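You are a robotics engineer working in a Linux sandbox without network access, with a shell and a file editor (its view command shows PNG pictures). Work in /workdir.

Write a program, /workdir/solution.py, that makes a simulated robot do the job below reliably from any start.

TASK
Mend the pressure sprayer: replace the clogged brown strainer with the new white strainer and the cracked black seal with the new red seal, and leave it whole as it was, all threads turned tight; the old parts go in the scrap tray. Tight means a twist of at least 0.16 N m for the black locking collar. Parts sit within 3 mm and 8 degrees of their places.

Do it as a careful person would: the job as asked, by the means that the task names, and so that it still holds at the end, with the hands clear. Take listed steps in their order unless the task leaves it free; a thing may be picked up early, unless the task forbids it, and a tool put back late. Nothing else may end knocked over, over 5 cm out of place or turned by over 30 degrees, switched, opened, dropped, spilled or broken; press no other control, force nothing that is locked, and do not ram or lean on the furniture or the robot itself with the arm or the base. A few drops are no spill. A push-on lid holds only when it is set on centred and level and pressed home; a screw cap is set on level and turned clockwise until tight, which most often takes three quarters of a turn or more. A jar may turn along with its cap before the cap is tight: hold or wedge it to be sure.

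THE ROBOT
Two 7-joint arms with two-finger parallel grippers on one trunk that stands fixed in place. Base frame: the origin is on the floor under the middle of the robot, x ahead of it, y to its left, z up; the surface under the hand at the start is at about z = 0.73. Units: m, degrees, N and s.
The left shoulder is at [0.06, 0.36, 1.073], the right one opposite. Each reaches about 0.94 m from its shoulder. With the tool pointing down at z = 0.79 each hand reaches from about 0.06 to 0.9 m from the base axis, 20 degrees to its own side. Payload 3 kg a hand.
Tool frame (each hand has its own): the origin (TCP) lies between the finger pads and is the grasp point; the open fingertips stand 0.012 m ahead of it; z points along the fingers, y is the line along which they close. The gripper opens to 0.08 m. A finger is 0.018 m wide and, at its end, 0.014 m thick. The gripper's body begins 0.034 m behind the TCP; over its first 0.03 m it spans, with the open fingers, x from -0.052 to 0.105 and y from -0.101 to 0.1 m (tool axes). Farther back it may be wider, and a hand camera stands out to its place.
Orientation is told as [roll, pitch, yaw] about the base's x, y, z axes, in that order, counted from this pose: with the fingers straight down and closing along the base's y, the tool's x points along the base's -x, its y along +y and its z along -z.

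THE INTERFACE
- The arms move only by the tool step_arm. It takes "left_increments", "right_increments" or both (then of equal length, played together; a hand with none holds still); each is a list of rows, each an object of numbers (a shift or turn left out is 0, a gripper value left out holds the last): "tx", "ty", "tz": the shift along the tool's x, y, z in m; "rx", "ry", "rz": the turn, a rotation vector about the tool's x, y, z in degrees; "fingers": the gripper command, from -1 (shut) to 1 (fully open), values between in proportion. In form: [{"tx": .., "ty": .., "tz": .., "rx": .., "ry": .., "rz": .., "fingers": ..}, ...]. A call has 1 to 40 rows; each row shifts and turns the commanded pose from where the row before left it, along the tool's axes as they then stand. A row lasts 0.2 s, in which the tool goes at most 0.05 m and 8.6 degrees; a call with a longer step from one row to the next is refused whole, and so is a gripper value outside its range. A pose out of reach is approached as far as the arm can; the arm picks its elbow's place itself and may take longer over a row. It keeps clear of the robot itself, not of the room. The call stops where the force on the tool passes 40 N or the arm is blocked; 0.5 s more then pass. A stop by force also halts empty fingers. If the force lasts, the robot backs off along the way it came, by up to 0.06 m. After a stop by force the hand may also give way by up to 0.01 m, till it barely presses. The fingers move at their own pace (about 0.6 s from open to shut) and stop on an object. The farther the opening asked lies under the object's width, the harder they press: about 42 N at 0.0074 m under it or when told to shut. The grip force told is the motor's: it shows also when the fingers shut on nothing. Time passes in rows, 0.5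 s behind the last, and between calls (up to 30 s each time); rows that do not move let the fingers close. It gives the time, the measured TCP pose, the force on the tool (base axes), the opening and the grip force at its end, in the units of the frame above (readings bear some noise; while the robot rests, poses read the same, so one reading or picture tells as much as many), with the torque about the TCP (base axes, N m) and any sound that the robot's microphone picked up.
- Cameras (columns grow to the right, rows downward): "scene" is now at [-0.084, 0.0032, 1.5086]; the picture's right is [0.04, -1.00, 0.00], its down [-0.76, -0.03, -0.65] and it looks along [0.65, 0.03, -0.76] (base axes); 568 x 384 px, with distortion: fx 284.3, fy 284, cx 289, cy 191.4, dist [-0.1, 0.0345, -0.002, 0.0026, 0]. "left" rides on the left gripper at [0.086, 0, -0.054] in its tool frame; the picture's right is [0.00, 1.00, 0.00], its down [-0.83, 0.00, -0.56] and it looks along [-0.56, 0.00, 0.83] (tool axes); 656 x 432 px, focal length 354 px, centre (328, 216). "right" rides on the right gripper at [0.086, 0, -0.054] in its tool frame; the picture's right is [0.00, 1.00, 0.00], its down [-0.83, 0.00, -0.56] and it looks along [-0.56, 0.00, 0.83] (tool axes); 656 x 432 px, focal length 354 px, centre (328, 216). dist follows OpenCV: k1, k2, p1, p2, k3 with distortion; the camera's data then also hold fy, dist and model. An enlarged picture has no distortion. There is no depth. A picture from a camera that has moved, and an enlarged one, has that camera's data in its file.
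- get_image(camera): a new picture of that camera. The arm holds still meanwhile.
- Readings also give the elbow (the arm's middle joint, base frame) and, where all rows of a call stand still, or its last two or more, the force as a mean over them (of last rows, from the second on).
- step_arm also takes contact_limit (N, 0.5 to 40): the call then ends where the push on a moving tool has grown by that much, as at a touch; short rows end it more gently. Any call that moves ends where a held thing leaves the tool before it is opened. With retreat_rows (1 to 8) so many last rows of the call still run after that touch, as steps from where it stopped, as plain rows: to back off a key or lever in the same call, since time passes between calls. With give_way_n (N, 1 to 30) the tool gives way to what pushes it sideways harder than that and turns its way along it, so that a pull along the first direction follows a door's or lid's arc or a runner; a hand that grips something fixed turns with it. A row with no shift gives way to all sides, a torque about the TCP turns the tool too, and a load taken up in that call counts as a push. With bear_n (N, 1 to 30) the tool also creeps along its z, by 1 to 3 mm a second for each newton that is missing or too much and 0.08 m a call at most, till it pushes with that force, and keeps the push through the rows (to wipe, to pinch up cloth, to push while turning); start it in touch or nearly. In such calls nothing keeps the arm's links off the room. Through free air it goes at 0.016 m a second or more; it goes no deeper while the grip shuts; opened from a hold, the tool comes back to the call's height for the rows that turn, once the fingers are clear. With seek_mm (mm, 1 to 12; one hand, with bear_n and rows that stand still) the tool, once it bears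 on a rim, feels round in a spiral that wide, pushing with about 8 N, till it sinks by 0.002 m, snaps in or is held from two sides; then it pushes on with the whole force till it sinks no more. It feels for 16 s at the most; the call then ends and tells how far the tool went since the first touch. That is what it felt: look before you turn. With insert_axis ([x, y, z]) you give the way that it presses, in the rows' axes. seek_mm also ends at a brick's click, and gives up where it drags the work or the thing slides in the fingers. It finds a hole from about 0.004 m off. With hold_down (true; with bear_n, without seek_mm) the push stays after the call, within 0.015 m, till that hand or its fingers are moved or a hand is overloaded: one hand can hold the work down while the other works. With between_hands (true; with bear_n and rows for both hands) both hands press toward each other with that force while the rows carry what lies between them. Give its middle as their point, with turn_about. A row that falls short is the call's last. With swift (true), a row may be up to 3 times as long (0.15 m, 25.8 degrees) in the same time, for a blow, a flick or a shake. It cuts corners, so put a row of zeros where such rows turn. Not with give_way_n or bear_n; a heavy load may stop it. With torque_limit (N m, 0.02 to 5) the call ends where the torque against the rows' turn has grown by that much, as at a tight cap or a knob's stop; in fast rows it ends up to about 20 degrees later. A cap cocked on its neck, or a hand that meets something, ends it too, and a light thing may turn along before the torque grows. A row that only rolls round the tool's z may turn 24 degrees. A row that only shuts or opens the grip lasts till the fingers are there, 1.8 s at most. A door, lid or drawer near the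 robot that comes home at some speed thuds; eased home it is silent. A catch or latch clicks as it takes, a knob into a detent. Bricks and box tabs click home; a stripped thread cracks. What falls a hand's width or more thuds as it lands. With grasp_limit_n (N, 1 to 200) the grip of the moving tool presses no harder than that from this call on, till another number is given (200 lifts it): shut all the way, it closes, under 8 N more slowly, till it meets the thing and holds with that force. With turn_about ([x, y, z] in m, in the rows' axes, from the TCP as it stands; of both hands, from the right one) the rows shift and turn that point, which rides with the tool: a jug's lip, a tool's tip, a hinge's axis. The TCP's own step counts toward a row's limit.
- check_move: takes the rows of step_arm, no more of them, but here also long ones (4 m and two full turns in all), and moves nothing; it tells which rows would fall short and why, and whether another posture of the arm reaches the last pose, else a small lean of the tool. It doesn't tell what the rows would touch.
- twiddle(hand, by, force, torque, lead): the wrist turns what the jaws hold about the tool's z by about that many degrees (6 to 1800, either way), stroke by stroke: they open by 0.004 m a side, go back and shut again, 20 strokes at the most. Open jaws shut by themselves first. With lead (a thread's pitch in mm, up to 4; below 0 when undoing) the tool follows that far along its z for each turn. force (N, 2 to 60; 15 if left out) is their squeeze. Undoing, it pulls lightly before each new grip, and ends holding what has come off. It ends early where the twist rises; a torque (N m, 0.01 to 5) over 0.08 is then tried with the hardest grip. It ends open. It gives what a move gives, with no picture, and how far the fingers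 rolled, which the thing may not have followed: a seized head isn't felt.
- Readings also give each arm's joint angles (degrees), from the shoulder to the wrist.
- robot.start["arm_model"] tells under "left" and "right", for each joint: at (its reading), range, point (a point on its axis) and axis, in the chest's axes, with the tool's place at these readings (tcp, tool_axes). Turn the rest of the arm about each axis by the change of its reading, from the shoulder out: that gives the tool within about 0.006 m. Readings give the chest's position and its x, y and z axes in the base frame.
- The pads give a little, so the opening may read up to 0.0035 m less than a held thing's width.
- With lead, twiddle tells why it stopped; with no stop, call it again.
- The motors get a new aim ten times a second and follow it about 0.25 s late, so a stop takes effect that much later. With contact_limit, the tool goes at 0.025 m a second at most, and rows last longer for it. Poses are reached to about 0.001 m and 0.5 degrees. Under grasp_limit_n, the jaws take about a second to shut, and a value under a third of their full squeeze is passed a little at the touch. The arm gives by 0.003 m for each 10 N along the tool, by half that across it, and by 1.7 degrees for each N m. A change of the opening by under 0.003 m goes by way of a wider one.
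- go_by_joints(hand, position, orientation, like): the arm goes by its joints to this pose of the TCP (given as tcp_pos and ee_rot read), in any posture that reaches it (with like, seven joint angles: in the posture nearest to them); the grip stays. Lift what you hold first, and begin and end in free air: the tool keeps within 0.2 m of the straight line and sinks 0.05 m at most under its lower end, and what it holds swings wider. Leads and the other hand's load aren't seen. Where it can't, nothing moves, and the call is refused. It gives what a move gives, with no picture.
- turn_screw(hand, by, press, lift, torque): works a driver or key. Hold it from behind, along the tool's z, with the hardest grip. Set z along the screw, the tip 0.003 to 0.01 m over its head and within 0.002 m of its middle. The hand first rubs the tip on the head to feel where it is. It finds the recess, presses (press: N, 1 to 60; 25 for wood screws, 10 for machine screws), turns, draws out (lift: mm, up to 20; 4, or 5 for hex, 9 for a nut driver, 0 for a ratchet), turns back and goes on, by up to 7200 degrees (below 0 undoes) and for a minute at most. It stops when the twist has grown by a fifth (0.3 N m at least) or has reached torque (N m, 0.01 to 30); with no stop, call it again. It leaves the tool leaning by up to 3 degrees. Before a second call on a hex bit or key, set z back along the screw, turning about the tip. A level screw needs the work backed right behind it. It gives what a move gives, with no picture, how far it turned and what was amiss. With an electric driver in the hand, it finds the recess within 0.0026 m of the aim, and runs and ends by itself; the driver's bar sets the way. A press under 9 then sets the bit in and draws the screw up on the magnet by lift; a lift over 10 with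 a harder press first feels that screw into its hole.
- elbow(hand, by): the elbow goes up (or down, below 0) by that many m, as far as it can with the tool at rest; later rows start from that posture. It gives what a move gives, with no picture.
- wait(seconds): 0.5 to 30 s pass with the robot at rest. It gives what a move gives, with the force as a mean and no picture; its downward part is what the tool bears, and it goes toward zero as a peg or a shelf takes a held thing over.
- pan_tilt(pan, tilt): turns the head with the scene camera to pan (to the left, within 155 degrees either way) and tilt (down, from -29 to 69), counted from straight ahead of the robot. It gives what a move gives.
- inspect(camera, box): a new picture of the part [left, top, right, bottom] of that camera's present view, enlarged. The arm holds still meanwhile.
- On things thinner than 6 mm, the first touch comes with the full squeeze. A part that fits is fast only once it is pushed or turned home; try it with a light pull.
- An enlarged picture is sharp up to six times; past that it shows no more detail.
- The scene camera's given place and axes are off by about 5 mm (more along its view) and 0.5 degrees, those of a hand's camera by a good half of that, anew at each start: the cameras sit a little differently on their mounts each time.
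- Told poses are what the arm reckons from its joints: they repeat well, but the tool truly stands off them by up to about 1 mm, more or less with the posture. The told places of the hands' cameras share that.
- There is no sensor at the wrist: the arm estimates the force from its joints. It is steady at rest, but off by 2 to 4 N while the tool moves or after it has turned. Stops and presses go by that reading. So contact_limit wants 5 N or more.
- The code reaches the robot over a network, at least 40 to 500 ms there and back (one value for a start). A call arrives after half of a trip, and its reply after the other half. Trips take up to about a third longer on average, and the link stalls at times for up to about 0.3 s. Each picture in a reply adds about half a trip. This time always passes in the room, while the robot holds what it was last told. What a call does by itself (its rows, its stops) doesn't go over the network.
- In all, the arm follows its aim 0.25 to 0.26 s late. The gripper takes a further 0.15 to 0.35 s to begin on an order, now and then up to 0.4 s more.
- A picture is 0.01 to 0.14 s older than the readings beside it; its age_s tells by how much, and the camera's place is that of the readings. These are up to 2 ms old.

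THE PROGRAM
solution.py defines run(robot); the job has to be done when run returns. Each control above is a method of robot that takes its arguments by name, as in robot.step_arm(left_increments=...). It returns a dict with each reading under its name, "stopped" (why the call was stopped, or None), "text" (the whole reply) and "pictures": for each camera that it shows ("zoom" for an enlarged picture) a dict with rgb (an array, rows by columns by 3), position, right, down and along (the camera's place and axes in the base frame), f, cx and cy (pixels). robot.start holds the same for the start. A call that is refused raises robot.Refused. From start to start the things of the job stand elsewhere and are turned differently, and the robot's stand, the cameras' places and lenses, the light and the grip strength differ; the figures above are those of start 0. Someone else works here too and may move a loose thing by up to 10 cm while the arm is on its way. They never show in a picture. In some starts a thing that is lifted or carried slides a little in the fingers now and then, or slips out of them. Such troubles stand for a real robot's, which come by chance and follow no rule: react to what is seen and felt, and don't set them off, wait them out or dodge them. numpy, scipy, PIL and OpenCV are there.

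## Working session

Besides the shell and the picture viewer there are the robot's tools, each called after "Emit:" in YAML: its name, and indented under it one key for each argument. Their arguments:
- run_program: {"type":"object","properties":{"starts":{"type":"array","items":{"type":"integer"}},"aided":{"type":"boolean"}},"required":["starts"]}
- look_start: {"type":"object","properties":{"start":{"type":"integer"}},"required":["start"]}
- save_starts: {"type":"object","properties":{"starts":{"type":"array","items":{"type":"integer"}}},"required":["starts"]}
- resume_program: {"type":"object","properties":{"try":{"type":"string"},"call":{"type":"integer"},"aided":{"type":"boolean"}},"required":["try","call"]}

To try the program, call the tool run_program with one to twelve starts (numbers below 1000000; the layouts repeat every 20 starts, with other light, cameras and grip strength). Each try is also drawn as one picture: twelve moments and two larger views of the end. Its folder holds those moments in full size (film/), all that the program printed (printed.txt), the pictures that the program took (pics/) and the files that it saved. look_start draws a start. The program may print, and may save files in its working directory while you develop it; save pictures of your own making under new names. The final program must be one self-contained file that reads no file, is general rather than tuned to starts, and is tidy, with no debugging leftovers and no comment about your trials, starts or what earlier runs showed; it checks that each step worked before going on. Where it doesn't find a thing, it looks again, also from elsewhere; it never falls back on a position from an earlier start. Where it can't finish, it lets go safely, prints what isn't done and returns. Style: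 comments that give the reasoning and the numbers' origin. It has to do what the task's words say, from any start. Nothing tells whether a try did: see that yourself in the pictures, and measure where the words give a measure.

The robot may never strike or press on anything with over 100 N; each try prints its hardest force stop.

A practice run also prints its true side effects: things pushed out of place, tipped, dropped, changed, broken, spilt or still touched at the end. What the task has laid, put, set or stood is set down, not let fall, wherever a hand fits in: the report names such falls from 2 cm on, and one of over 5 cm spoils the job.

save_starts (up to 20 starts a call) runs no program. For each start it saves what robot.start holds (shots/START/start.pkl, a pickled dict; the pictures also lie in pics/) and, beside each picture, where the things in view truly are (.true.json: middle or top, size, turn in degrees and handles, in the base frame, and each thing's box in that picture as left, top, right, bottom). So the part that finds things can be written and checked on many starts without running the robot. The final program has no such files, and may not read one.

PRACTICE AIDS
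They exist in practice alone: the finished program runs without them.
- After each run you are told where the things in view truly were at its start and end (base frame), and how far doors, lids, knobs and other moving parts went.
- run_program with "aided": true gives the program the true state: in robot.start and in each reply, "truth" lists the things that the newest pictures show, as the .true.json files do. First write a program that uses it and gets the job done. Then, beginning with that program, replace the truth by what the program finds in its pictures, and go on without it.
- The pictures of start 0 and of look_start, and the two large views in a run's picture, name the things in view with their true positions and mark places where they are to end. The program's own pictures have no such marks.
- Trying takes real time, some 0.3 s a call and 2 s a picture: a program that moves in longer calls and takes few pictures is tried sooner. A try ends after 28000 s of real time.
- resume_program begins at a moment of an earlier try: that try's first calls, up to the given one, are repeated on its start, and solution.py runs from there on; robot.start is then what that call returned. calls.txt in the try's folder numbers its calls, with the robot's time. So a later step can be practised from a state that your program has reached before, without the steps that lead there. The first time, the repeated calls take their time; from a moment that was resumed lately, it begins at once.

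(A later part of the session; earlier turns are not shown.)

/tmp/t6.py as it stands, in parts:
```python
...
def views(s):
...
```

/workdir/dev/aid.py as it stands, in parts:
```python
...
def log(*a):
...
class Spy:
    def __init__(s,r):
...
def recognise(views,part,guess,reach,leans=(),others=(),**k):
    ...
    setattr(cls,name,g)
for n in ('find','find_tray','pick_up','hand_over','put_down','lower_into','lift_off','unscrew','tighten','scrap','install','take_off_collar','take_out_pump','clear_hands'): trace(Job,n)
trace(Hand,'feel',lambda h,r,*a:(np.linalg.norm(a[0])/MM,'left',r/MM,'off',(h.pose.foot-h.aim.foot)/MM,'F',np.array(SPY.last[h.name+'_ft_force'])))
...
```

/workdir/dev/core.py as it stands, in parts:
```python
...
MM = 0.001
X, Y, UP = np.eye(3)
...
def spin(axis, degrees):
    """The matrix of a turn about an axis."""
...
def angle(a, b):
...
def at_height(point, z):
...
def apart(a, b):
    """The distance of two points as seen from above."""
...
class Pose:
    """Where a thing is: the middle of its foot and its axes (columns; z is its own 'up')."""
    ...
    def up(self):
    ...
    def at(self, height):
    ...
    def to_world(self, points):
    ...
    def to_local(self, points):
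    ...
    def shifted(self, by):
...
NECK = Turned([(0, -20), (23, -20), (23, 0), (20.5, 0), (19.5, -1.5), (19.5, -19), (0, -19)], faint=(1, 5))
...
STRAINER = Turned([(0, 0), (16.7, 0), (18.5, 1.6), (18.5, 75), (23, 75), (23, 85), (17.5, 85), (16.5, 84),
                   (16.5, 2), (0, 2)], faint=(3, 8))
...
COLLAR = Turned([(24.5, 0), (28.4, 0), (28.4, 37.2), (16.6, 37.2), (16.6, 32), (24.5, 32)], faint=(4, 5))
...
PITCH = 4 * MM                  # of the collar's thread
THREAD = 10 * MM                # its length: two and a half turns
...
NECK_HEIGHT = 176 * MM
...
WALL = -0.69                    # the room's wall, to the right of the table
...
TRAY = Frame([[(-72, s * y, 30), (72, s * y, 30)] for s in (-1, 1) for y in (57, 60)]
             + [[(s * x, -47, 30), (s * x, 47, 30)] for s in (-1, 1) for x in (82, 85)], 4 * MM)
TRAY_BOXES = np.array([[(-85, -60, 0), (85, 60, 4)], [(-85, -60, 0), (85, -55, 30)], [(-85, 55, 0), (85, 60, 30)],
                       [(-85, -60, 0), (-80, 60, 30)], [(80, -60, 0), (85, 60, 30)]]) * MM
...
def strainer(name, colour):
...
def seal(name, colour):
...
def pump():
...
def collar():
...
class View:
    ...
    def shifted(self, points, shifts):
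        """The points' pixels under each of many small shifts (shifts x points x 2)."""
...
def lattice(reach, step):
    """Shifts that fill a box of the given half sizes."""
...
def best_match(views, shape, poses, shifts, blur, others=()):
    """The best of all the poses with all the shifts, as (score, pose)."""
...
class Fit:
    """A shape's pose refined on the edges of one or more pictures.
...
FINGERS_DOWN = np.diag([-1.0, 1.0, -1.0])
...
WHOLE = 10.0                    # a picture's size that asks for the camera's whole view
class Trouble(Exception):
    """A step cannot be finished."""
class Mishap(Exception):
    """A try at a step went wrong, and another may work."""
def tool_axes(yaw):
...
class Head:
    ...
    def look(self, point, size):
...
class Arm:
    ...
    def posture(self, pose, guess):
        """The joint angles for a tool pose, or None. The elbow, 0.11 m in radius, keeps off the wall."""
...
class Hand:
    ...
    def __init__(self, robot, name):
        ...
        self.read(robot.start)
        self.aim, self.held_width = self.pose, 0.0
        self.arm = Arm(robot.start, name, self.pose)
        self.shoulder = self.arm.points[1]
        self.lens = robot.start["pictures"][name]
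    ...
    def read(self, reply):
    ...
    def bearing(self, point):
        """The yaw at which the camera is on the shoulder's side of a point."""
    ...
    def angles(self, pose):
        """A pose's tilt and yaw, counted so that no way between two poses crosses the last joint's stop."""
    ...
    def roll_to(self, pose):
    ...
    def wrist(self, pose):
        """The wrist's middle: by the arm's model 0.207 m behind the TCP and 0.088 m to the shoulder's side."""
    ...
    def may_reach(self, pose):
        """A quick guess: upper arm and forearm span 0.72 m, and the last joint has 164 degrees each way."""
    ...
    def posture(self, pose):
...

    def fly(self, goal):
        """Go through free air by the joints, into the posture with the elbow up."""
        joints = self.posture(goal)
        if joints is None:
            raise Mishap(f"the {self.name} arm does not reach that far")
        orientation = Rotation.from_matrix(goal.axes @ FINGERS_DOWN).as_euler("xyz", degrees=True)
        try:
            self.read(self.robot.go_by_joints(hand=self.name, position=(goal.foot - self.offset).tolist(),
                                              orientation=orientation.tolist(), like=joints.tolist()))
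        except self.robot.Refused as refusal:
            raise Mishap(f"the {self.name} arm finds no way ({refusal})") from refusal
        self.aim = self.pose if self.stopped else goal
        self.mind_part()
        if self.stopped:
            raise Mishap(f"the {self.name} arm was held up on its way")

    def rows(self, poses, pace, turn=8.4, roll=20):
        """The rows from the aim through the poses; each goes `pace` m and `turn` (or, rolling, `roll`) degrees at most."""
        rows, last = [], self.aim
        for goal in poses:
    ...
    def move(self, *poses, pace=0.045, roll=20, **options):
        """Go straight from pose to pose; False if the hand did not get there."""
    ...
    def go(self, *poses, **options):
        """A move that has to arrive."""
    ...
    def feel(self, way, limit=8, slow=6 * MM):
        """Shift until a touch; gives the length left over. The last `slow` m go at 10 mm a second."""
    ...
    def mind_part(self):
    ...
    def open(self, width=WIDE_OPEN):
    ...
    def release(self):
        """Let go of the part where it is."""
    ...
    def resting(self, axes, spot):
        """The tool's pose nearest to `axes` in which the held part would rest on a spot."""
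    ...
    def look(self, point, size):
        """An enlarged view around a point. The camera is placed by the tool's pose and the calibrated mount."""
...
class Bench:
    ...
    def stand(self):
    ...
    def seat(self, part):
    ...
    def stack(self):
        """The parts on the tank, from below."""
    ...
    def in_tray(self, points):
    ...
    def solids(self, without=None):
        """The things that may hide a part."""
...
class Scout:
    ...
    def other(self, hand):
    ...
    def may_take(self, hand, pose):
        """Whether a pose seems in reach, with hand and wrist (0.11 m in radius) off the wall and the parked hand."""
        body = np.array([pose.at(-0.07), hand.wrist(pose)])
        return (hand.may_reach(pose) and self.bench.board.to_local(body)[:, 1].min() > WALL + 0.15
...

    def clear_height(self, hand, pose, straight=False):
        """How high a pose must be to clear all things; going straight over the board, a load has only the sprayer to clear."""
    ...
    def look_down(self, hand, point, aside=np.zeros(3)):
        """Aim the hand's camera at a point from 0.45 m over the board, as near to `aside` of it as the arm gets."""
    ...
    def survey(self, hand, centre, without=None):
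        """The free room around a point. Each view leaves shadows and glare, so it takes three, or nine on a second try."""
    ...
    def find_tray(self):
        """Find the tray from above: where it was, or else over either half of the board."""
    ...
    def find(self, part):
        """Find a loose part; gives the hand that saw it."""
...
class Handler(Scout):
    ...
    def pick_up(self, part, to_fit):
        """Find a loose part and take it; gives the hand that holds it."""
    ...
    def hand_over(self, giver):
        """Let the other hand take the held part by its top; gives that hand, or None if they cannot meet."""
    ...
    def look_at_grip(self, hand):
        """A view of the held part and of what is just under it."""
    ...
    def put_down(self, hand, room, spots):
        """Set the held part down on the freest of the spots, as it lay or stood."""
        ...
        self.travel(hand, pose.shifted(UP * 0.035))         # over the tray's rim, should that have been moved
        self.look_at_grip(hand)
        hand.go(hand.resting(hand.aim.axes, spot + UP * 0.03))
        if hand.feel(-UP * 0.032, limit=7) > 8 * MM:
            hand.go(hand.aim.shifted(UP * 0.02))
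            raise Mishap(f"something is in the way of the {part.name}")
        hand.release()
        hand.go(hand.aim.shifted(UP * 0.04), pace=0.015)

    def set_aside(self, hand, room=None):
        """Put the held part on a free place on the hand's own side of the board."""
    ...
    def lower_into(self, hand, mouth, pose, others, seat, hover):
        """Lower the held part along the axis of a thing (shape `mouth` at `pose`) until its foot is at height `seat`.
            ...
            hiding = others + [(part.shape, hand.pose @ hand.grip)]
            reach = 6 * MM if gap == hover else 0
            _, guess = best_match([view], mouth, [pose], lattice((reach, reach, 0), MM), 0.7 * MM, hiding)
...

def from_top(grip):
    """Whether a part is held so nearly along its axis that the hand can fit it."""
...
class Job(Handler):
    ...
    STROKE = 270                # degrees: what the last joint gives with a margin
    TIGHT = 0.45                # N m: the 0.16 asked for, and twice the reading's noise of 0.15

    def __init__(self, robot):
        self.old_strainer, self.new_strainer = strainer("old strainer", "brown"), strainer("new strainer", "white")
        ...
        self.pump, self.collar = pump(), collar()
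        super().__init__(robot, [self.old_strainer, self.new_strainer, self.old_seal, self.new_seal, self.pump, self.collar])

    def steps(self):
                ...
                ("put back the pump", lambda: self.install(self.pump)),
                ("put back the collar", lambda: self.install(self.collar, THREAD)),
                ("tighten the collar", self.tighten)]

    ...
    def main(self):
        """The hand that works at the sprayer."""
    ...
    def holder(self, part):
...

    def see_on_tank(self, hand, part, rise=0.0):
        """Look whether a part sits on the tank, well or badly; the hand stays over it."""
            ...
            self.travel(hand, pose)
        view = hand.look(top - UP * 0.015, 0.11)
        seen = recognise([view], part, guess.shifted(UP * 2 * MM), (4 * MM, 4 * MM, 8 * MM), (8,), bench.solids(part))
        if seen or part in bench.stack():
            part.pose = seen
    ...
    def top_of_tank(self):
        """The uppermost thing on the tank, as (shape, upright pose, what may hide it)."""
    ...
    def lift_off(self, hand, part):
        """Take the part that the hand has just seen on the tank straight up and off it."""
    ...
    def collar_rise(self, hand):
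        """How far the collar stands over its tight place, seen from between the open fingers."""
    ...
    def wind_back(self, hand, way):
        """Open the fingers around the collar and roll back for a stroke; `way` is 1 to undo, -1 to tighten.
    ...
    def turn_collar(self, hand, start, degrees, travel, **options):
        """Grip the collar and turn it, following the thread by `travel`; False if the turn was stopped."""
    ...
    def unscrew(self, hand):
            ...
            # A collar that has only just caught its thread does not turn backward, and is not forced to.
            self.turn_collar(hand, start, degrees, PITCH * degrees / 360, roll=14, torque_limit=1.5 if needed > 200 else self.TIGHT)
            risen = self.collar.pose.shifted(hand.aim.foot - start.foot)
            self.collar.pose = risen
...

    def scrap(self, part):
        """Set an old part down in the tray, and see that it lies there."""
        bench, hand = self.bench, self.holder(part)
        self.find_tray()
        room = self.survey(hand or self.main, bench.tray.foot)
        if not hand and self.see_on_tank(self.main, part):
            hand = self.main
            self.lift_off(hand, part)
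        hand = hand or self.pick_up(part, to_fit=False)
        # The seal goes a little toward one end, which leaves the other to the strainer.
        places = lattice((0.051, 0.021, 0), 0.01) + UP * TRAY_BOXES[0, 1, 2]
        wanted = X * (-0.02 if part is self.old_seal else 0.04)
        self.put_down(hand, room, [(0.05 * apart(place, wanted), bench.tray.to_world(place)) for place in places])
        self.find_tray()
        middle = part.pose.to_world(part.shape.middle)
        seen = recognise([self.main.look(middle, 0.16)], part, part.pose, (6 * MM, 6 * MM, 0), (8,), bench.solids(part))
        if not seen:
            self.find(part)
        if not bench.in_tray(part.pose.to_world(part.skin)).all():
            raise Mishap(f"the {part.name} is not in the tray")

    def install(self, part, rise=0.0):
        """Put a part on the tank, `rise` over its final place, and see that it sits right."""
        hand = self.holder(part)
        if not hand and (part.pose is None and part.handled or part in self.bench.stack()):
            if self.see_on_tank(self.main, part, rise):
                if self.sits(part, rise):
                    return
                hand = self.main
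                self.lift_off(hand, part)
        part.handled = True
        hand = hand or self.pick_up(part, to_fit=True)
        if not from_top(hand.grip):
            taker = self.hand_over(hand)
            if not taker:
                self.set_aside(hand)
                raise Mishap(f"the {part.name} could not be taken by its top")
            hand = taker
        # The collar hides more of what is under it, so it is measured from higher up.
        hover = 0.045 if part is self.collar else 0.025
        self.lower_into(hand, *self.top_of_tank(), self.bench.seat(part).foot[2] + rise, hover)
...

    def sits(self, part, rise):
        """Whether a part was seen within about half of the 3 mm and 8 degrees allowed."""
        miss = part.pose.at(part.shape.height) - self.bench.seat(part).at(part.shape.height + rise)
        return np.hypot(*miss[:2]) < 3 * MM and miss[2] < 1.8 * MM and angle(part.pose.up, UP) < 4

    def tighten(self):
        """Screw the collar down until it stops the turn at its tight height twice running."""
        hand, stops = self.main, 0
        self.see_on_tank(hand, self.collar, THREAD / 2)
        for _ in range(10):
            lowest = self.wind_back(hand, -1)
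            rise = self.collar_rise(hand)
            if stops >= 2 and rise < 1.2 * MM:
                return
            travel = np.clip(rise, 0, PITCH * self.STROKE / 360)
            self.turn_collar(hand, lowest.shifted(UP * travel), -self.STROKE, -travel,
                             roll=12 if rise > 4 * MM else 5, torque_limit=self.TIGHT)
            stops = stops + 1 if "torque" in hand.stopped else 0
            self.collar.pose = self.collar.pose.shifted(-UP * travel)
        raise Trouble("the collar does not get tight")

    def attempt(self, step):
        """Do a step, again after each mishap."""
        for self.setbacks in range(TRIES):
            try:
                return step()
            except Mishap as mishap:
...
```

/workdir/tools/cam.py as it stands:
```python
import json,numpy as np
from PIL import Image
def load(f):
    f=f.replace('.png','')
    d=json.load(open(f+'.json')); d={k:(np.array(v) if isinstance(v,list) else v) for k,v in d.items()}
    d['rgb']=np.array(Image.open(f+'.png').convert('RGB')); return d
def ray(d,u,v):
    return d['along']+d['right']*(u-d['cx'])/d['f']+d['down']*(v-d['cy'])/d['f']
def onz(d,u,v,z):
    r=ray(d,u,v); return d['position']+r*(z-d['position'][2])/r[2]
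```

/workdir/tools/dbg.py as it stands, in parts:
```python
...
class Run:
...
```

```bash
cd /workdir && cat > /tmp/t18.py <<'EOF'
from dbg import *
held=[];seated=[];necks=[];stand=[]
for n,st in [(17,s) for s in (21,43,44,25,28,29,32)]:
    R=Run(n,st); rooms=[r for r in R.R if r['who']=='room']; N=rooms[-1]['board'][0]
    for k,r in enumerate(R.R):
        if r['who']=='lower_into' and r['shape']=='NECK' and r['share']>.6:
            g=R[k-1]; q=R[k]; v=g.views[0]; tool=v.blinds[0][0]
            held.append((v,g.pose,[])); necks.append((v,q.pose,q.others))
        if r['who']=='recognise' and r['part']=='new strainer' and r['share']>.7 and r['score']>.55 and r['pose'][1][2,2]>.99:
            q=R[k]; v=q.views[0]
            if v.camera.foot[2]-q.pose.foot[2]>.25: continue
            if apart(q.pose.foot,N)<.01:
                f=Fit([v],STRAINER,Pose(at_height(q.pose.at(.08),N[2]+.101)),(MM,MM,0),0,q.others); seated.append((v,f.pose,q.others))
            elif st!=32:
                f=Fit([v],STRAINER,Pose(at_height(q.pose.at(.08),N[2])),(MM,MM,0),0,q.others); stand.append((v,f.pose,q.others))
for name,sh,o in (('held',STRAINER,held),('seated',STRAINER,seated),('stand',STRAINER,stand),('neck',NECK,necks)):
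    print(name); ringres(sh,o)
ims=[draw(held[1][0],[(STRAINER,held[1][1]),(NECK,necks[1][1],necks[1][2])],up=4,gamma=1)[200:632,980:1636],draw(held[1][0],[],up=4,gamma=1)[200:632,980:1636],draw(stand[0][0],[(STRAINER,stand[0][1])],gamma=1),draw(seated[0][0],[(STRAINER,seated[0][1],seated[0][2])],gamma=1)]
sheet(ims,2)
EOF
./py /tmp/t18.py
```

```text
held
('ring', 2, 18.5, 1.6) n 462 dr,dz [0.17 0.38] found 0.95
('ring', 4, 23.0, 75.0) n 404 dr,dz [-0.15  0.04] found 0.63
('ring', 5, 23.0, 85.0) n 618 dr,dz [-0.39 -0.07] found 0.61
('ring', 6, 17.5, 85.0) n 1039 dr,dz [ 0.05 -0.01] found 0.82
('ring', 7, 16.5, 84.0) n 804 dr,dz [-0.01 -0.01] found 0.89
('side', 0, 18.5, 0) n 944 dr,dz [0.06 0.  ] found 0.80
('side', 0, 23.0, 0) n 2 dr,dz [-0.07  0.  ] found 1.00
seated
('ring', 4, 23.0, 75.0) n 60 dr,dz [0.13 0.19] found 0.82
('ring', 5, 23.0, 85.0) n 144 dr,dz [ 0.2  -0.46] found 0.81
('ring', 6, 17.5, 85.0) n 144 dr,dz [-0.    0.24] found 0.81
('ring', 7, 16.5, 84.0) n 144 dr,dz [ 0.12 -0.05] found 1.00
('side', 0, 23.0, 0) n 24 dr,dz [ 0.18 -0.  ] found 0.83
stand
('ring', 2, 18.5, 1.6) n 125 dr,dz [ 0.24 -0.52] found 0.49
('ring', 4, 23.0, 75.0) n 122 dr,dz [0.13 0.34] found 0.87
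('ring', 5, 23.0, 85.0) n 288 dr,dz [ 0.15 -0.37] found 0.76
('ring', 6, 17.5, 85.0) n 288 dr,dz [0.1 0.1] found 0.72
('ring', 7, 16.5, 84.0) n 268 dr,dz [0.08 0.02] found 0.99
('side', 0, 18.5, 0) n 228 dr,dz [0.14 0.  ] found 0.54
('side', 0, 23.0, 0) n 48 dr,dz [ 0.2 -0. ] found 0.83
neck
('ring', 2, 23.0, 0.0) n 677 dr,dz [-0.12  0.05] found 0.70
('ring', 3, 20.5, 0.0) n 626 dr,dz [0.02 0.4 ] found 0.64
('ring', 4, 19.5, -1.5) n 595 dr,dz [ 0.07 -0.06] found 0.82
('side', 0, 23.0, 0) n 308 dr,dz [0.14 0.  ] found 0.81
```

View /tmp/a.png

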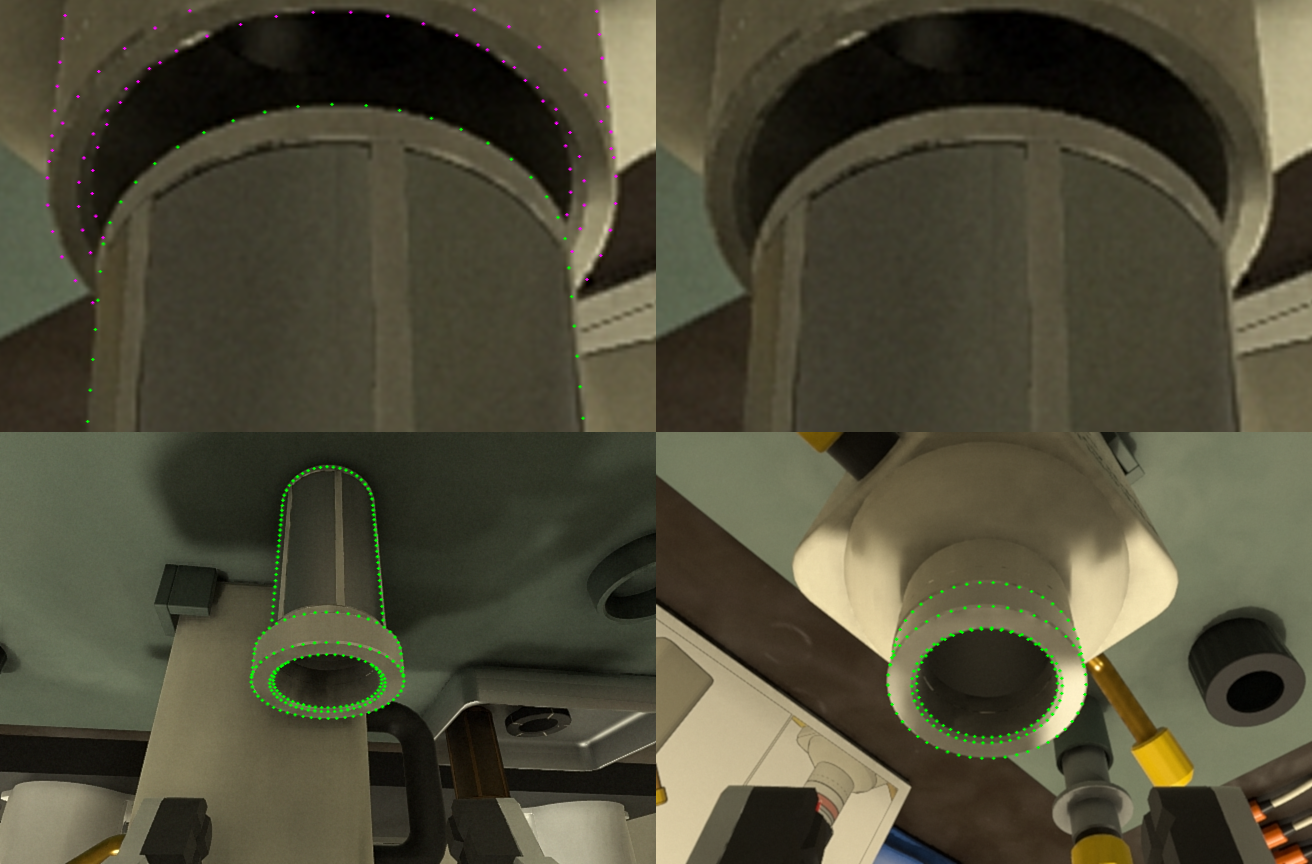

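```bash
cd /workdir; grep -m1 -B6 'finds no way' runs/017_start22/log.txt | cut -c1-150; grep -n -i 'go_by' runs/017_start22/calls.txt | sed -n '26,34p' | cut -c1-330;  echo; grep -B6 -A6 'no longer' runs/017_start21/log.txt | cut -c1-150; echo; grep -B7 -A14 'sit right' runs/017_start29/log.txt | cut -c1-150
```

```text
#155 227s find_tray
#159 232s    fit r31 see_tray TRAY 0.70 [-72.6 -204.7 -176.2] tilt 0.00
#161 234s    rec r32 scrap old seal OK 0.84 sc 0.67 tint 1.00 [-72.2 -216.5 -173.7] tilt 12.45 err [-0.6 -0.6 -1.8] ttilt 0
#161 234s scrap old strainer
#161 234s find_tray
#164 236s    fit r33 see_tray TRAY 0.67 [-71.4 -204.6 -176.2] tilt 0.00
#165 236s !!! Mishap the left arm finds no way (it found no way there; nothing moved)
168:168 241.6 s go_by_joints
171:171 244.8 s go_by_joints
174:174 248.0 s go_by_joints
177:177 251.2 s go_by_joints
180:180 254.3 s go_by_joints
183:183 257.5 s go_by_joints
187:187 263.2 s go_by_joints

#325 432s find collar
#329 436s    rec r84 shown collar OK 0.90 sc 0.66 0.44 tint 0.91 [-35.7 198.7 -177.3] tilt 8.51 err [-2.9 0.2 -0.6] ttilt 0
#332 440s    rec r86 shown collar OK 0.93 sc 0.68 0.38 tint 0.74 [-29.8 199.7 -178.7] tilt 0.15 err [0.4 0.7 -1.9] ttilt 0
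#341 449s    fit r88 leaflet_face LEAFLET 0.95 [210.8 -82.5 -183.9] tilt 0.00
#341 449s    choose r89 left cost 0.01 clear 34.16 [-0.1 0.1 -48.6] [-29.7 199.8 32.8]
#346 456s    rec r90 pick_up collar NO 0.14 sc 0.08 0.07 tint 0.01 [-19.6 199.3 -171.7] tilt 0.54 err [80.7 -23.8 5.2] ttilt 0
#346 456s !!! Mishap the collar is no longer where it was
#346 456s install collar
#346 456s pick_up collar
#346 456s find collar
#350 461s    rec r92 shown collar NO 0.03 sc 0.04 0.03 tint 0.04 [-11.2 179.7 -178.1] tilt 15.64 err [88.8 -38.4 -2.0] ttilt 0
#350 461s    rec r94 shown collar OK 0.83 sc 0.63 0.44 tint 0.95 [-100.7 225.6 -178.9] tilt 4.09 err [-0.5 1.2 -2.1] ttilt 0
#353 465s    rec r96 shown collar OK 0.98 sc 0.71 0.39 tint 0.78 [-98.7 223.0 -179.0] tilt 0.02 err [1.4 -0.1 -2.2] ttilt 0

#269 392s    grip r63 new seal 0.94 [0.2 0.4 15.6] was [0.5 -0.1 16.7] lean [0.1 -2.2] err [0.6 -0.4 0.1] ttilt 3
#269 392s    fit r64 lower_into STRAINER 0.62 [1.3 0.5 -77.1] tilt 0.00
#272 395s    grip r65 new seal 0.95 [-0.0 0.4 15.7] was [0.2 0.4 15.6] lean [0.2 -2.1] err [-0.4 0.6 0.6] ttilt 0
#272 395s    fit r66 lower_into STRAINER 0.65 [1.7 0.6 -77.1] tilt 0.00
#274 397s      > step_arm stopped in row 3 (right hand): TOUCH
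#274 397s    feel 5.94 left 2.94 off [-0.3 0.2 0.0] F [0.4 -0.9 0.6]
#278 401s    rec r67 see_on_tank new seal OK 0.92 sc 0.72 tint 0.99 [1.6 0.6 8.1] tilt 4.06 err [0.3 -0.6 -0.0] ttilt 4
#278 401s !!! Mishap the new seal does not sit right
#278 401s install new seal
#284 410s    rec r68 see_on_tank new seal OK 0.89 sc 0.66 tint 1.00 [1.9 0.8 7.8] tilt 3.86 err [0.6 -0.4 -0.3] ttilt 4
#284 410s install pump
#284 410s pick_up pump
#284 410s find pump
#288 415s    rec r69 shown pump OK 0.97 sc 0.77 0.50 tint 0.91 [73.6 175.0 -180.1] tilt 0.24 err [-1.1 0.2 -4.2] ttilt 0
#291 419s    rec r71 shown pump OK 0.75 sc 0.68 0.36 tint 0.97 [79.8 172.4 -180.6] tilt 1.34 err [3.4 -1.9 -4.8] ttilt 0
#300 430s    fit r73 leaflet_face LEAFLET 0.96 [203.8 -95.2 -183.9] tilt 0.00
#300 430s    choose r74 left cost 0.13 clear 26.09 [-0.6 -1.2 -86.2] [77.4 173.6 109.3]
#305 439s    rec r75 pick_up pump OK 0.74 sc 0.58 0.35 tint 0.88 [75.8 172.4 -177.4] tilt 0.84 err [0.4 -1.8 -1.5] ttilt 0
#307 442s    feel 40.00 left -0.34 off [-0.0 -0.3 -0.3] F [-3.4 -0.1 -0.2]
#308 444s    shut left True 30.20
#308 444s lower_into left
#311 449s    grip r77 pump 0.92 [3.1 -0.7 111.7] was [0.0 0.3 113.5] lean [-0.8 0.4] err [1.0 -0.0 0.3] ttilt 1
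```

```bash
cd /workdir && ./py - <<'EOF'
from dbg import *
T=np.load('runs/017_start22/track.npy'); t=T[T[:,0]<=164][-1]; print(t[2:15],'\n',t[15:])
R=Run(17,22); k=max(i for i,r in enumerate(R.R) if r['who']=='room')
R,J,p,m=setup(17,22,k,'old_seal'); h=J.left; h.aim=h.pose=R[33].views[0].blinds[0][0]; J.bench.tray=R[33].pose
print('from',h.aim.foot,h.angles(h.aim))
def tr(hand,g): print('to',g.foot,hand.angles(g),hand.posture(g),'wrist',hand.wrist(g))
J.travel=tr
J.look_down(h,J.bench.tray.foot,-.09*X)
for st in (21,22,43,44,25,28,29,32):
    T=np.load('runs/017_start%d/track.npy'%st); print(st,T[:,8:15].min(0).round(),T[:,8:15].max(0).round())
print(h.arm.bounds)
EOF
for p in 'new strainer' 'new seal' 'pump' 'old seal' 'old strainer'; do echo "$p: $(grep -h "see_on_tank $p" runs/017*/log.txt | sed 's/.*sc \([0-9.]*\) tint [0-9.]* \(\[[^]]*\]\) tilt \([0-9.]*\).*/\1\2\3/' | tr '\n' ' ')"; done
```

```text
[  0.34  -0.09   1.1    0.08   0.29   1.39  47.3   -2.4   19.7  119.2  -30.9   70.1  -70.5 ] 
 [  0.33  -0.37   1.16  -0.15  -0.35   1.32  -2.4  -54.4    0.1  149.8    0.2   84.3  -62.4 ]
from [ 0.34 -0.09  1.1 ] [  15.    -25.87 -150.07]
to [ 0.3  -0.11  1.1 ] [  29.42  -18.07 -102.04] [ 72.71   8.9   -0.   103.37 -25.24  91.89 -24.7 ] wrist [ 0.19 -0.14  1.29]
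21 [ -25.  -73.  -24.   54.  -34.   -2. -181.] [ 61.  42.  20. 173.  59. 114.  91.]
22 [  -3.  -54.  -22.   69.  -32.    6. -180.] [ 65.  33.  20. 161.  57. 105.  90.]
43 [  -3.  -54.  -10.   52.  -24.    9. -181.] [ 50.  41.  19. 153.  58. 122.  91.]
44 [  -3.  -54.   -9.   49.  -35.    9. -181.] [ 62.  44.  18. 153.  60. 121.  91.]
25 [  -3.  -54.  -10.   55.  -29.    6. -180.] [ 62.  41.  27. 159.  59. 115.  92.]
28 [  -3.  -54.  -16.   53.  -35.    9. -180.] [ 50.  41.  20. 154.  61. 121.  91.]
29 [  -3.  -54.  -10.   51.  -34.   10. -181.] [ 50.  43.  20. 154.  59. 122.  91.]
32 [  -3.  -54.   -9.   54.  -34.   10. -178.] [ 62.  58.  27. 152.  60. 119.  92.]
[[-158.  -93. -158.   40. -158.  -27. -203.]
 [ 158.   93.  158.  168.  158.  173.  113.]]
new strainer: 0.53[-0.6 2.0 -74.3]0.94 0.57[0.4 0.1 -75.0]0.38 0.53[-1.1 0.4 -74.7]1.07 0.46[4.2 -1.3 -77.2]1.52 0.57[-0.4 -0.9 -73.9]0.74 0.63[-1.4 -0.2 -74.3]0.85 0.45[-1.0 0.1 -74.4]0.60 
new seal: 0.63[0.8 -0.2 5.8]0.53 0.66[0.6 0.2 5.9]0.58 0.69[0.3 0.6 6.0]0.71 0.72[1.6 0.6 8.1]4.06 0.66[1.9 0.8 7.8]3.86 0.61[0.2 -0.0 6.1]0.37 0.70[-0.8 -0.6 6.4]0.79 0.69[-0.4 -0.4 6.5]0.62 
pump: 0.63[-0.2 -0.1 -60.3]0.06 0.61[3.1 -1.2 -61.0]0.69 0.58[-0.3 -0.0 -60.5]0.16 0.60[0.9 -0.5 -60.6]0.26 0.58[-0.4 -0.1 -60.3]0.38 0.56[1.2 -0.8 -60.8]0.40 0.60[-0.4 0.1 -60.4]0.24 0.60[0.2 1.0 -60.9]0.14 0.56[-0.9 0.8 -60.2]0.29 0.58[0.1 1.2 -60.2]0.29 0.59[-0.7 0.4 -60.1]0.44 0.54[0.7 -1.7 -61.2]0.39 0.58[-0.6 0.4 -60.4]0.27 0.59[-0.8 0.0 -60.5]0.16 0.61[0.4 0.2 -60.3]0.01 0.57[0.5 -0.6 -60.4]0.26 
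old seal: 0.58[-0.2 0.5 6.3]0.62 0.51[-0.4 -0.1 6.2]1.07 0.49[0.3 1.1 6.8]1.11 0.51[-0.3 0.8 6.1]0.89 0.57[-1.0 0.5 6.2]1.05 0.53[-0.2 0.6 6.3]1.06 0.53[-0.8 1.0 6.5]1.00 0.58[0.1 0.5 6.2]0.64 
old strainer: 0.62[0.1 2.2 -74.5]0.99 0.58[-0.5 2.1 -74.1]0.79 0.60[-1.0 1.6 -74.5]0.62 0.63[-1.9 0.5 -74.5]0.84 0.66[-1.8 0.3 -74.3]1.02 0.58[-0.6 0.5 -74.6]0.47 0.61[-0.7 1.5 -74.3]0.58 
```

```bash
cd /workdir && ./py - <<'EOF'
from dbg import *
import re
acc={}
for st in (21,22,43,44,25,28,29,32):
    R=Run(17,st); N=[r for r in R.R if r['who']=='room'][-1]['board'][0]+UP*NECK_HEIGHT
    for l in open(R.d+'/log.txt'):
        m=re.search(r'rec r(\d+) see_on_tank (.*) (OK|NO)',l)
        if not m: continue
        q=R[int(m[1])]; p={'r':strainer('',''),'l':seal('',''),'p':pump()}[m[2][-1]] if m[2]!='collar' else None
        if not p: continue
        out=[]
        for dz in (0,-2,-4):
            g=Pose(N+UP*(p.seat+dz*MM))
            _,g=best_match(q.views,p.shape,[g],lattice((2*MM,2*MM,0),.5*MM),.6*MM,q.others)
            f=Fit(q.views,p.shape,g,(MM,MM,.2*MM),0,q.others,reach=MM); out+=[f.score-q.score,f.share-q.share]
            if dz==0: pos=(f.pose.foot-N-UP*p.seat)/MM
        acc.setdefault(m[2],[]).append(np.r_[st,out,pos])
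for k,v in acc.items(): print(k); print(np.array(v)[:9])
EOF
```

```text
pump
[[21.   -0.01 -0.03 -0.07 -0.15 -0.12 -0.35 -0.19 -0.07 -0.1 ]
 [21.    0.03 -0.02 -0.02 -0.06 -0.3  -0.46  1.12  0.02 -0.12]
 [22.   -0.01 -0.04 -0.03 -0.11 -0.12 -0.41 -0.22 -0.07 -0.16]
 [43.   -0.01 -0.01 -0.01 -0.05 -0.09 -0.36 -0.39  0.17 -0.11]
 [43.    0.01 -0.   -0.04 -0.06 -0.09 -0.33 -0.75 -0.03 -0.12]
 [44.   -0.01 -0.01 -0.01 -0.16 -0.15 -0.39  0.25  0.3  -0.1 ]
 [44.    0.06  0.03  0.02  0.03 -0.09 -0.27 -0.27 -0.47 -0.15]
 [25.   -0.02 -0.05 -0.01 -0.15 -0.13 -0.42  0.31  0.32  0.01]
 [25.   -0.01 -0.03  0.01 -0.1  -0.06 -0.36  0.11 -0.08 -0.  ]]
old seal
[[21.   -0.03 -0.01 -0.11 -0.08 -0.22 -0.25  0.09  0.36  0.03]
 [22.   -0.02 -0.02 -0.   -0.1  -0.13 -0.23 -0.11 -0.21 -0.  ]
 [43.   -0.03 -0.01 -0.09 -0.17 -0.19 -0.24 -0.44  0.81  0.05]
 [44.   -0.04 -0.01 -0.14 -0.15 -0.32 -0.38  0.3   0.38  0.01]
 [25.    0.02  0.03 -0.01 -0.14 -0.3  -0.32  0.87  0.73  0.1 ]
 [28.   -0.    0.01 -0.02 -0.05 -0.15 -0.28 -0.15  0.67 -0.02]
 [29.   -0.03 -0.01 -0.07 -0.15 -0.18 -0.29 -0.71  0.43 -0.  ]
 [32.   -0.02 -0.03 -0.03 -0.14 -0.21 -0.29  0.15  0.41  0.  ]]
old strainer
[[21.   -0.01  0.02 -0.09 -0.23 -0.17 -0.42  0.23  0.71  0.12]
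 [43.    0.01  0.01 -0.   -0.18 -0.15 -0.27  0.12  0.87  0.09]
 [44.    0.   -0.02 -0.04 -0.24 -0.14 -0.34  0.51  1.05  0.1 ]
 [25.   -0.02 -0.08 -0.04 -0.23 -0.16 -0.4   0.8   0.96  0.08]
 [28.   -0.01 -0.06 -0.03 -0.19 -0.2  -0.42  0.12  1.18  0.06]
 [29.    0.01 -0.06 -0.06 -0.26 -0.13 -0.42 -0.58  0.51  0.12]
 [32.   -0.02 -0.03 -0.04 -0.28 -0.13 -0.46 -0.15 -0.49  0.12]]
new strainer
[[21.   -0.06 -0.02 -0.06 -0.26 -0.2  -0.42 -0.09  0.5   0.09]
 [43.   -0.02 -0.02 -0.07 -0.26 -0.21 -0.47 -0.33  0.89  0.17]
 [44.    0.   -0.05  0.01 -0.32 -0.16 -0.35  0.1   0.31  0.08]
 [25.   -0.01 -0.02 -0.03 -0.14 -0.15 -0.44 -0.12 -0.13  0.04]
 [28.   -0.01 -0.   -0.01 -0.2  -0.16 -0.38  0.52 -0.25  0.  ]
 [29.   -0.01  0.14  0.05 -0.05 -0.13 -0.24  0.19 -0.19  0.13]
 [32.    0.01 -0.09 -0.08 -0.32 -0.24 -0.33  0.27  0.66  0.13]]
new seal
[[21.   -0.02 -0.03 -0.03 -0.06 -0.16 -0.31  0.78 -0.32 -0.09]
 [43.   -0.02  0.   -0.08 -0.16 -0.21 -0.34 -0.53 -0.34  0.02]
 [44.   -0.01 -0.02 -0.08 -0.16 -0.26 -0.34 -0.13 -0.05  0.04]
 [25.    0.01 -0.   -0.1  -0.07 -0.24 -0.32  0.6   0.13 -0.05]
 [28.    0.02 -0.01 -0.07 -0.09 -0.34 -0.45  0.33  0.69 -0.05]
 [29.   -0.26 -0.25 -0.27 -0.41 -0.49 -0.62  1.61  0.97  0.  ]
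 [29.   -0.14 -0.26 -0.23 -0.4  -0.44 -0.61  1.86  0.05  0.01]
 [32.   -0.01  0.    0.02 -0.07 -0.22 -0.33  0.24 -0.09 -0.02]]
```

```bash
cd /workdir && for d in runs/016_start{11,15,26,7} runs/017_start28; do grep -B2 -A4 'left the tool' $d/log.txt | cut -c1-130; echo; done; for s in 21 43 25 28 29 32; do echo "$s: $(grep collar_rise runs/017_start$s/log.txt | awk '{printf "%s ", $10}' | tr -d ']')"; done
```

```text
#322 447s    shut left True 44.60
#322 447s lower_into left
#323 450s      > step_arm heard: thud | stopped in row 10 (left hand): the held thing left the tool
#323 450s !!! Mishap the new seal slipped out of the fingers
#323 450s install new seal
#328 455s    rec r61 see_on_tank new seal NO 0.49 tint 0.00 [-4.7 1.9 2.4] tilt 2.12 err [-135.8 69.2 178.1] ttilt 0
#328 455s pick_up new seal

#291 423s    shut left True 30.60
#291 423s lower_into left
#292 425s      > step_arm stopped in row 9 (left hand): the held thing left the tool
#292 425s !!! Mishap the pump slipped out of the fingers
#292 425s install pump
#297 431s    rec r61 see_on_tank pump NO 0.21 tint 0.00 [10.5 -10.0 -66.4] tilt 11.01 err [-74.7 -177.9 108.4] ttilt 0
#297 431s pick_up pump

#88 121s    shut left True 56.30
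#89 124s    turn_collar 176.11 turned 176.10 M -0.04 F [-1.2 -2.4 -1.1]
#93 130s      > step_arm stopped in row 6 (left hand): the held thing left the tool
#93 130s !!! Mishap the collar slipped out of the fingers
#93 130s take_off_collar
#96 132s    rec r14 see_on_tank collar OK 0.94 tint 0.88 [0.4 0.1 -1.0] tilt 0.24 err [1.0 -0.1 0.4] ttilt 0
#126 170s unscrew left

#109 187s    feel 30.00 left -0.43 off [0.1 -0.2 -0.4] F [-1.3 -0.4 0.6]
#110 189s    shut left True 30.20
#111 192s      > step_arm stopped in row 9 (left hand): the held thing left the tool
#111 192s !!! Mishap the pump slipped out of the fingers
#111 192s take_out_pump
#114 195s    rec r18 see_on_tank pump OK 0.84 sc 0.60 tint 0.87 [-0.4 0.1 -60.4] tilt 0.24 err [-0.2 -0.4 -0.3] ttilt 0
#114 195s lift_off left pump

21: -10.9 -7.8 -4.8 -1.5 -0.5 -3.8 -6.7 -9.7 -10.9 -10.6 
43: -10.4 -7.2 -4.5 -1.3 -0.3 -3.7 -6.6 -9.7 -10.6 -10.7 
25: -10.6 -7.5 -4.6 -1.3 -0.5 -2.5 -5.5 -8.5 -10.6 -10.7 -10.6 
28: -10.4 -7.3 -4.4 -2.2 -0.8 -3.8 -6.8 -9.9 -10.9 -11.1 
29: -10.5 -7.1 -4.7 -1.6 -0.6 -3.6 -6.3 -9.2 -10.6 
32: -10.7 -7.5 -4.6 -1.5 -0.6 -3.8 -6.4 -9.7 -10.7 -10.8 
```

```bash
cd /workdir && cat > /tmp/e.py <<'EOF'
from ed import *
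# refusals
sub(D,'''        self.aim, self.held_width = self.pose, 0.0
''','''        self.aim, self.held_width = self.pose, 0.0
        self.barred = []                    # places that the wrist could not be brought to
''')
cut(D,'''    def fly(self, goal):''','''    def rows(self''','''    def fly(self, goal):
        """Go through free air by the joints, into the posture with the elbow up; straight, if that is refused."""
        joints = self.posture(goal)
        if joints is None:
            raise Mishap(f"the {self.name} arm does not reach that far")
        orientation = Rotation.from_matrix(goal.axes @ FINGERS_DOWN).as_euler("xyz", degrees=True)
        try:
            self.read(self.robot.go_by_joints(hand=self.name, position=(goal.foot - self.offset).tolist(),
                                              orientation=orientation.tolist(), like=joints.tolist()))
            arrived = not self.stopped
            self.aim = goal if arrived else self.pose
            self.mind_part()
        except self.robot.Refused:
            arrived = self.move(goal)
        if not arrived:
            self.barred.append(self.wrist(goal))
            raise Mishap(f"the {self.name} arm was held up on its way")

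''')
cut(F,'''        body = np.array([pose.at(-0.07), hand.wrist(pose)])''','''    def clear_height''','''        other, body = self.other(hand), np.array([pose.at(-0.07), hand.wrist(pose)])
        parked = np.array([other.home.at(-0.12), other.wrist(other.home)])
        return (hand.may_reach(pose) and self.bench.board.to_local(body)[:, 1].min() > WALL + 0.15
                and np.linalg.norm(body - parked[:, None], axis=2).min() > 0.26
                and all(apart(body[1], place) > 0.04 for place in hand.barred))

''')
# insertion
cut(F,'''            reach = 6 * MM if gap == hover else 0''','''def from_top''','''            # The rims are rings within rings, so a search can land a ring off; the expected place competes with it.
            _, found = best_match([view], mouth, [pose], lattice((6 * MM, 6 * MM, 0), MM), 0.7 * MM, hiding)
            fits = [Fit([view], mouth, guess, (MM, MM, 0.3 * MM), 0, hiding) for guess in (pose, found)]
            fit = fits[1] if fits[1].share > fits[0].share + 0.1 else fits[0]
            if fit.share > 0.4:
                pose = fit.pose
            elif gap == hover:
                self.set_aside(hand)
                raise Mishap(f"the place for the {part.name} is not in sight")
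        start = hand.resting(axes, pose.at(mouth.height + 3 * MM))
        if not self.peck(hand, start, pose.foot[2] + mouth.height + 4 * MM - seat):
            hand.go(start.shifted(UP * hover), pace=0.015)
            raise Mishap(f"the {part.name} did not go in")
        hand.release()

    @staticmethod
    def peck(hand, start, depth):
        """Go down by `depth`; False if the part will not.

        The play is about as small as the servos' error, 0.5 mm. Where the part catches, it is
        lifted off and tried a little to one side. Fingertips that reach under its rim land first,
        a few mm early; it then sinks home by itself.
        """
        height, bottom = start.foot[2], start.foot[2] - depth
        for nudge in [0 * X] + [0.8 * MM * spin(UP, side) @ X for side in (0, 120, 240, 60, 180, 300)]:
            hand.go(Pose(at_height(start.foot + nudge, height), start.axes))
            entry = min(9 * MM, height - bottom)
            hand.feel(-UP * entry, slow=entry)
            if not hand.stopped and hand.aim.foot[2] > bottom + MM:
                hand.feel(UP * (bottom - hand.aim.foot[2]), slow=8 * MM)
            if hand.pose.foot[2] < bottom + 10 * MM:
                return True
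            height = hand.pose.foot[2] + 4 * MM
        return False


''')
sub(F,'''        seen = recognise([view], part, guess.shifted(UP * 2 * MM), (4 * MM, 4 * MM, 8 * MM), (8,), bench.solids(part))
''','''        others = bench.solids(part)
        seen = recognise([view], part, guess.shifted(UP * 2 * MM), (4 * MM, 4 * MM, 8 * MM), (8,), others)
        if seen:
            # One view leaves the depth open by some 2 mm; so if the proper place explains it as well, that is taken.
            free = Fit([view], part.shape, seen, MM, 1, others, reach=MM)
            proper = Fit([view], part.shape, guess, (MM, MM, 0.2 * MM), 0, others)
            if proper.score + proper.share > free.score + free.share - 0.18:
                seen = proper.pose
''')
sub(F,'''miss[2] < 1.8 * MM and angle(part.pose.up, UP) < 4''','''miss[2] < 1.5 * MM and angle(part.pose.up, UP) < 2.5''')
sub(F,'''"""Whether a part was seen within about half of the 3 mm and 8 degrees allowed."""''','''"""Whether a part was seen in its place; a seal that rides on its spigot stands 2 mm high and leans 4 degrees."""''')
# collar
sub(F,'''    TIGHT = 0.45                # N m: the 0.16 asked for, and twice the reading's noise of 0.15
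''','''    TIGHT = 0.45                # N m: the 0.16 asked for, and twice the reading's noise of 0.15
    DRIFT = 0.006               # N m: so much the torque reading may change with each degree that the wrist rolls
''')
sub(F,'''            self.turn_collar(hand, start, degrees, PITCH * degrees / 360, roll=14, torque_limit=1.5 if needed > 200 else self.TIGHT)
''','''            limit = self.TIGHT + self.DRIFT * np.clip(needed + 40, 0, degrees)
            self.turn_collar(hand, start, degrees, PITCH * degrees / 360, roll=14, torque_limit=float(limit))
''')
cut(F,'''    def tighten(self):''','''    def attempt(self''','''    def tighten(self):
        """Screw the collar down until, at its tight height, it stops a fresh turn at once.

        Long strokes end 75 degrees short of the thread's end, as judged by the collar's height.
        The rest goes in short, slow ones, over which the torque reading has little room to drift.
        """
        hand, tight, short = self.main, False, 45
        for _ in range(14):
            lowest = self.wind_back(hand, -1)
            rise = self.collar_rise(hand)
            if tight and rise < 1.2 * MM:
                return
            degrees = float(np.clip(rise / PITCH * 360 - 75, short, self.STROKE))
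            travel = np.clip(rise, 0, PITCH * degrees / 360)
            self.turn_collar(hand, lowest.shifted(UP * travel), -degrees, -travel, roll=12 if degrees > short else 4,
                             torque_limit=self.TIGHT + self.DRIFT * (degrees - short))
            tight = "torque" in hand.stopped and hand.roll_to(lowest) < 15
            self.collar.pose = self.collar.pose.shifted(-UP * travel)
        raise Trouble("the collar does not get tight")

''')
# tray
cut(F,'''    def scrap(self, part):''','''    def sits(self''','''    def scrap(self, part):
        """Take an old part off the tank, or from where it has fallen, and set it down in the tray."""
        bench, hand = self.bench, self.holder(part)
        self.find_tray()
        room = self.survey(hand or self.main, bench.tray.foot)
        may_be_on_tank = part in bench.stack() or not (part.pose or self.new_strainer.handled)
        if not hand and may_be_on_tank and self.see_on_tank(self.main, part):
            hand = self.main
            self.lift_off(hand, part)
        if not hand and self.is_scrapped(part):
            return
        hand = hand or self.pick_up(part, to_fit=False)
        # The seal goes a little toward one end, which leaves the other to the strainer.
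        places = lattice((0.051, 0.021, 0), 0.01) + UP * TRAY_BOXES[0, 1, 2]
        wanted = X * (-0.02 if part is self.old_seal else 0.04)
        self.put_down(hand, room, [(0.05 * apart(place, wanted), bench.tray.to_world(place)) for place in places])
        if not self.is_scrapped(part):
            raise Mishap(f"the {part.name} is not in the tray")

    def is_scrapped(self, part):
        """Look whether an old part lies in the tray."""
        bench, seen = self.bench, None
        self.find_tray()
        if part.pose:
            view = self.main.look(part.pose.to_world(part.shape.middle), 0.16)
            seen = recognise([view], part, part.pose, (6 * MM, 6 * MM, 0), (8,), bench.solids(part))
        if not seen:
            self.find(part)
        return bench.in_tray(part.pose.to_world(part.skin)).all()

    def check_tray(self):
        for part in (self.old_seal, self.old_strainer):
            if self.holder(part) or not self.is_scrapped(part):
                self.scrap(part)

    def install(self, part):
        """Put a part on the tank, the collar on top of its thread, and see that it sits right."""
        hand, rise = self.holder(part), THREAD if part is self.collar else 0.0
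        if part.handled and not hand:
            if self.see_on_tank(self.main, part, rise):
                if self.sits(part, rise):
                    return
                hand = self.main
                self.lift_off(hand, part)
            elif part is not self.order[0]:
                self.install(self.order[self.order.index(part) - 1])       # a fall may have knocked that one off
        hand = hand or self.pick_up(part, to_fit=True)
        part.handled = True
        if not from_top(hand.grip):
            taker = self.hand_over(hand)
            if not taker:
                self.set_aside(hand)
                raise Mishap(f"the {part.name} could not be taken by its top")
            hand = taker
        # The collar hides more of what is under it, so it is measured from higher up.
        hover = 0.045 if part is self.collar else 0.025
        self.lower_into(hand, *self.top_of_tank(), self.bench.seat(part).foot[2] + rise, hover)
        if not (self.see_on_tank(hand, part, rise) and self.sits(part, rise)):
            raise Mishap(f"the {part.name} does not sit right")

''')
sub(F,'''        super().__init__(robot, [self.old_strainer, self.new_strainer, self.old_seal, self.new_seal, self.pump, self.collar])
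''','''        self.order = [self.new_strainer, self.new_seal, self.pump, self.collar]
        super().__init__(robot, [self.old_strainer, self.old_seal] + self.order)
''')
sub(F,'''lambda: self.install(self.collar, THREAD)),
                ("tighten the collar", self.tighten)]''','''lambda: self.install(self.collar)),
                ("tighten the collar", self.tighten),
                ("check the scrap tray", self.check_tray)]''')
sub(F,'''        hand, tight, short = self.main, False, 45
''','''        hand, tight, short = self.main, False, 45
        self.hover(hand, self.collar.pose.at(COLLAR.height))
''')
cut(F,'''    def see_on_tank(self''','''        view = hand.look(top - UP''','''    def hover(self, hand, top):
        """Bring the hand to 45 mm over the top of the sprayer."""
        pose = Pose(top + UP * 0.045, tool_axes(hand.bearing(top)))
        if apart(hand.aim.foot, top) < 0.01:
            hand.go(Pose(at_height(hand.aim.foot, pose.foot[2]), hand.aim.axes), pose, pace=0.02)
        else:
            self.travel(hand, pose)

    def see_on_tank(self, hand, part, rise=0.0):
        """Look whether a part sits on the tank, well or badly; the hand stays over it."""
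        bench = self.bench
        guess = bench.seat(part).shifted(UP * rise)
        top = guess.at(part.shape.height)
        self.hover(hand, top)
''')
sub(F,'''        self.look_at_grip(hand)
        hand.go(hand.resting(hand.aim.axes, spot + UP * 0.03))
''','''        self.look_at_grip(hand)
        if self.bench.in_tray(spot):
            hiding = self.bench.solids() + [(part.shape, hand.pose @ hand.grip)]
            fit = Fit([hand.look(spot, WHOLE)], TRAY, self.bench.tray, 2 * MM, (0, 0, 2), hiding, grade=0.6 * MM)
            if fit.count > 20 and fit.share < 0.25:
                raise Mishap("the tray is no longer where it was")
        hand.go(hand.resting(hand.aim.axes, spot + UP * 0.03))
''')
sub('dev/aid.py',"'clear_hands'): trace","'clear_hands','check_tray'): trace")
EOF
./py /tmp/e.py && ./mk
```

```text
1876 /workdir/solution.py
```

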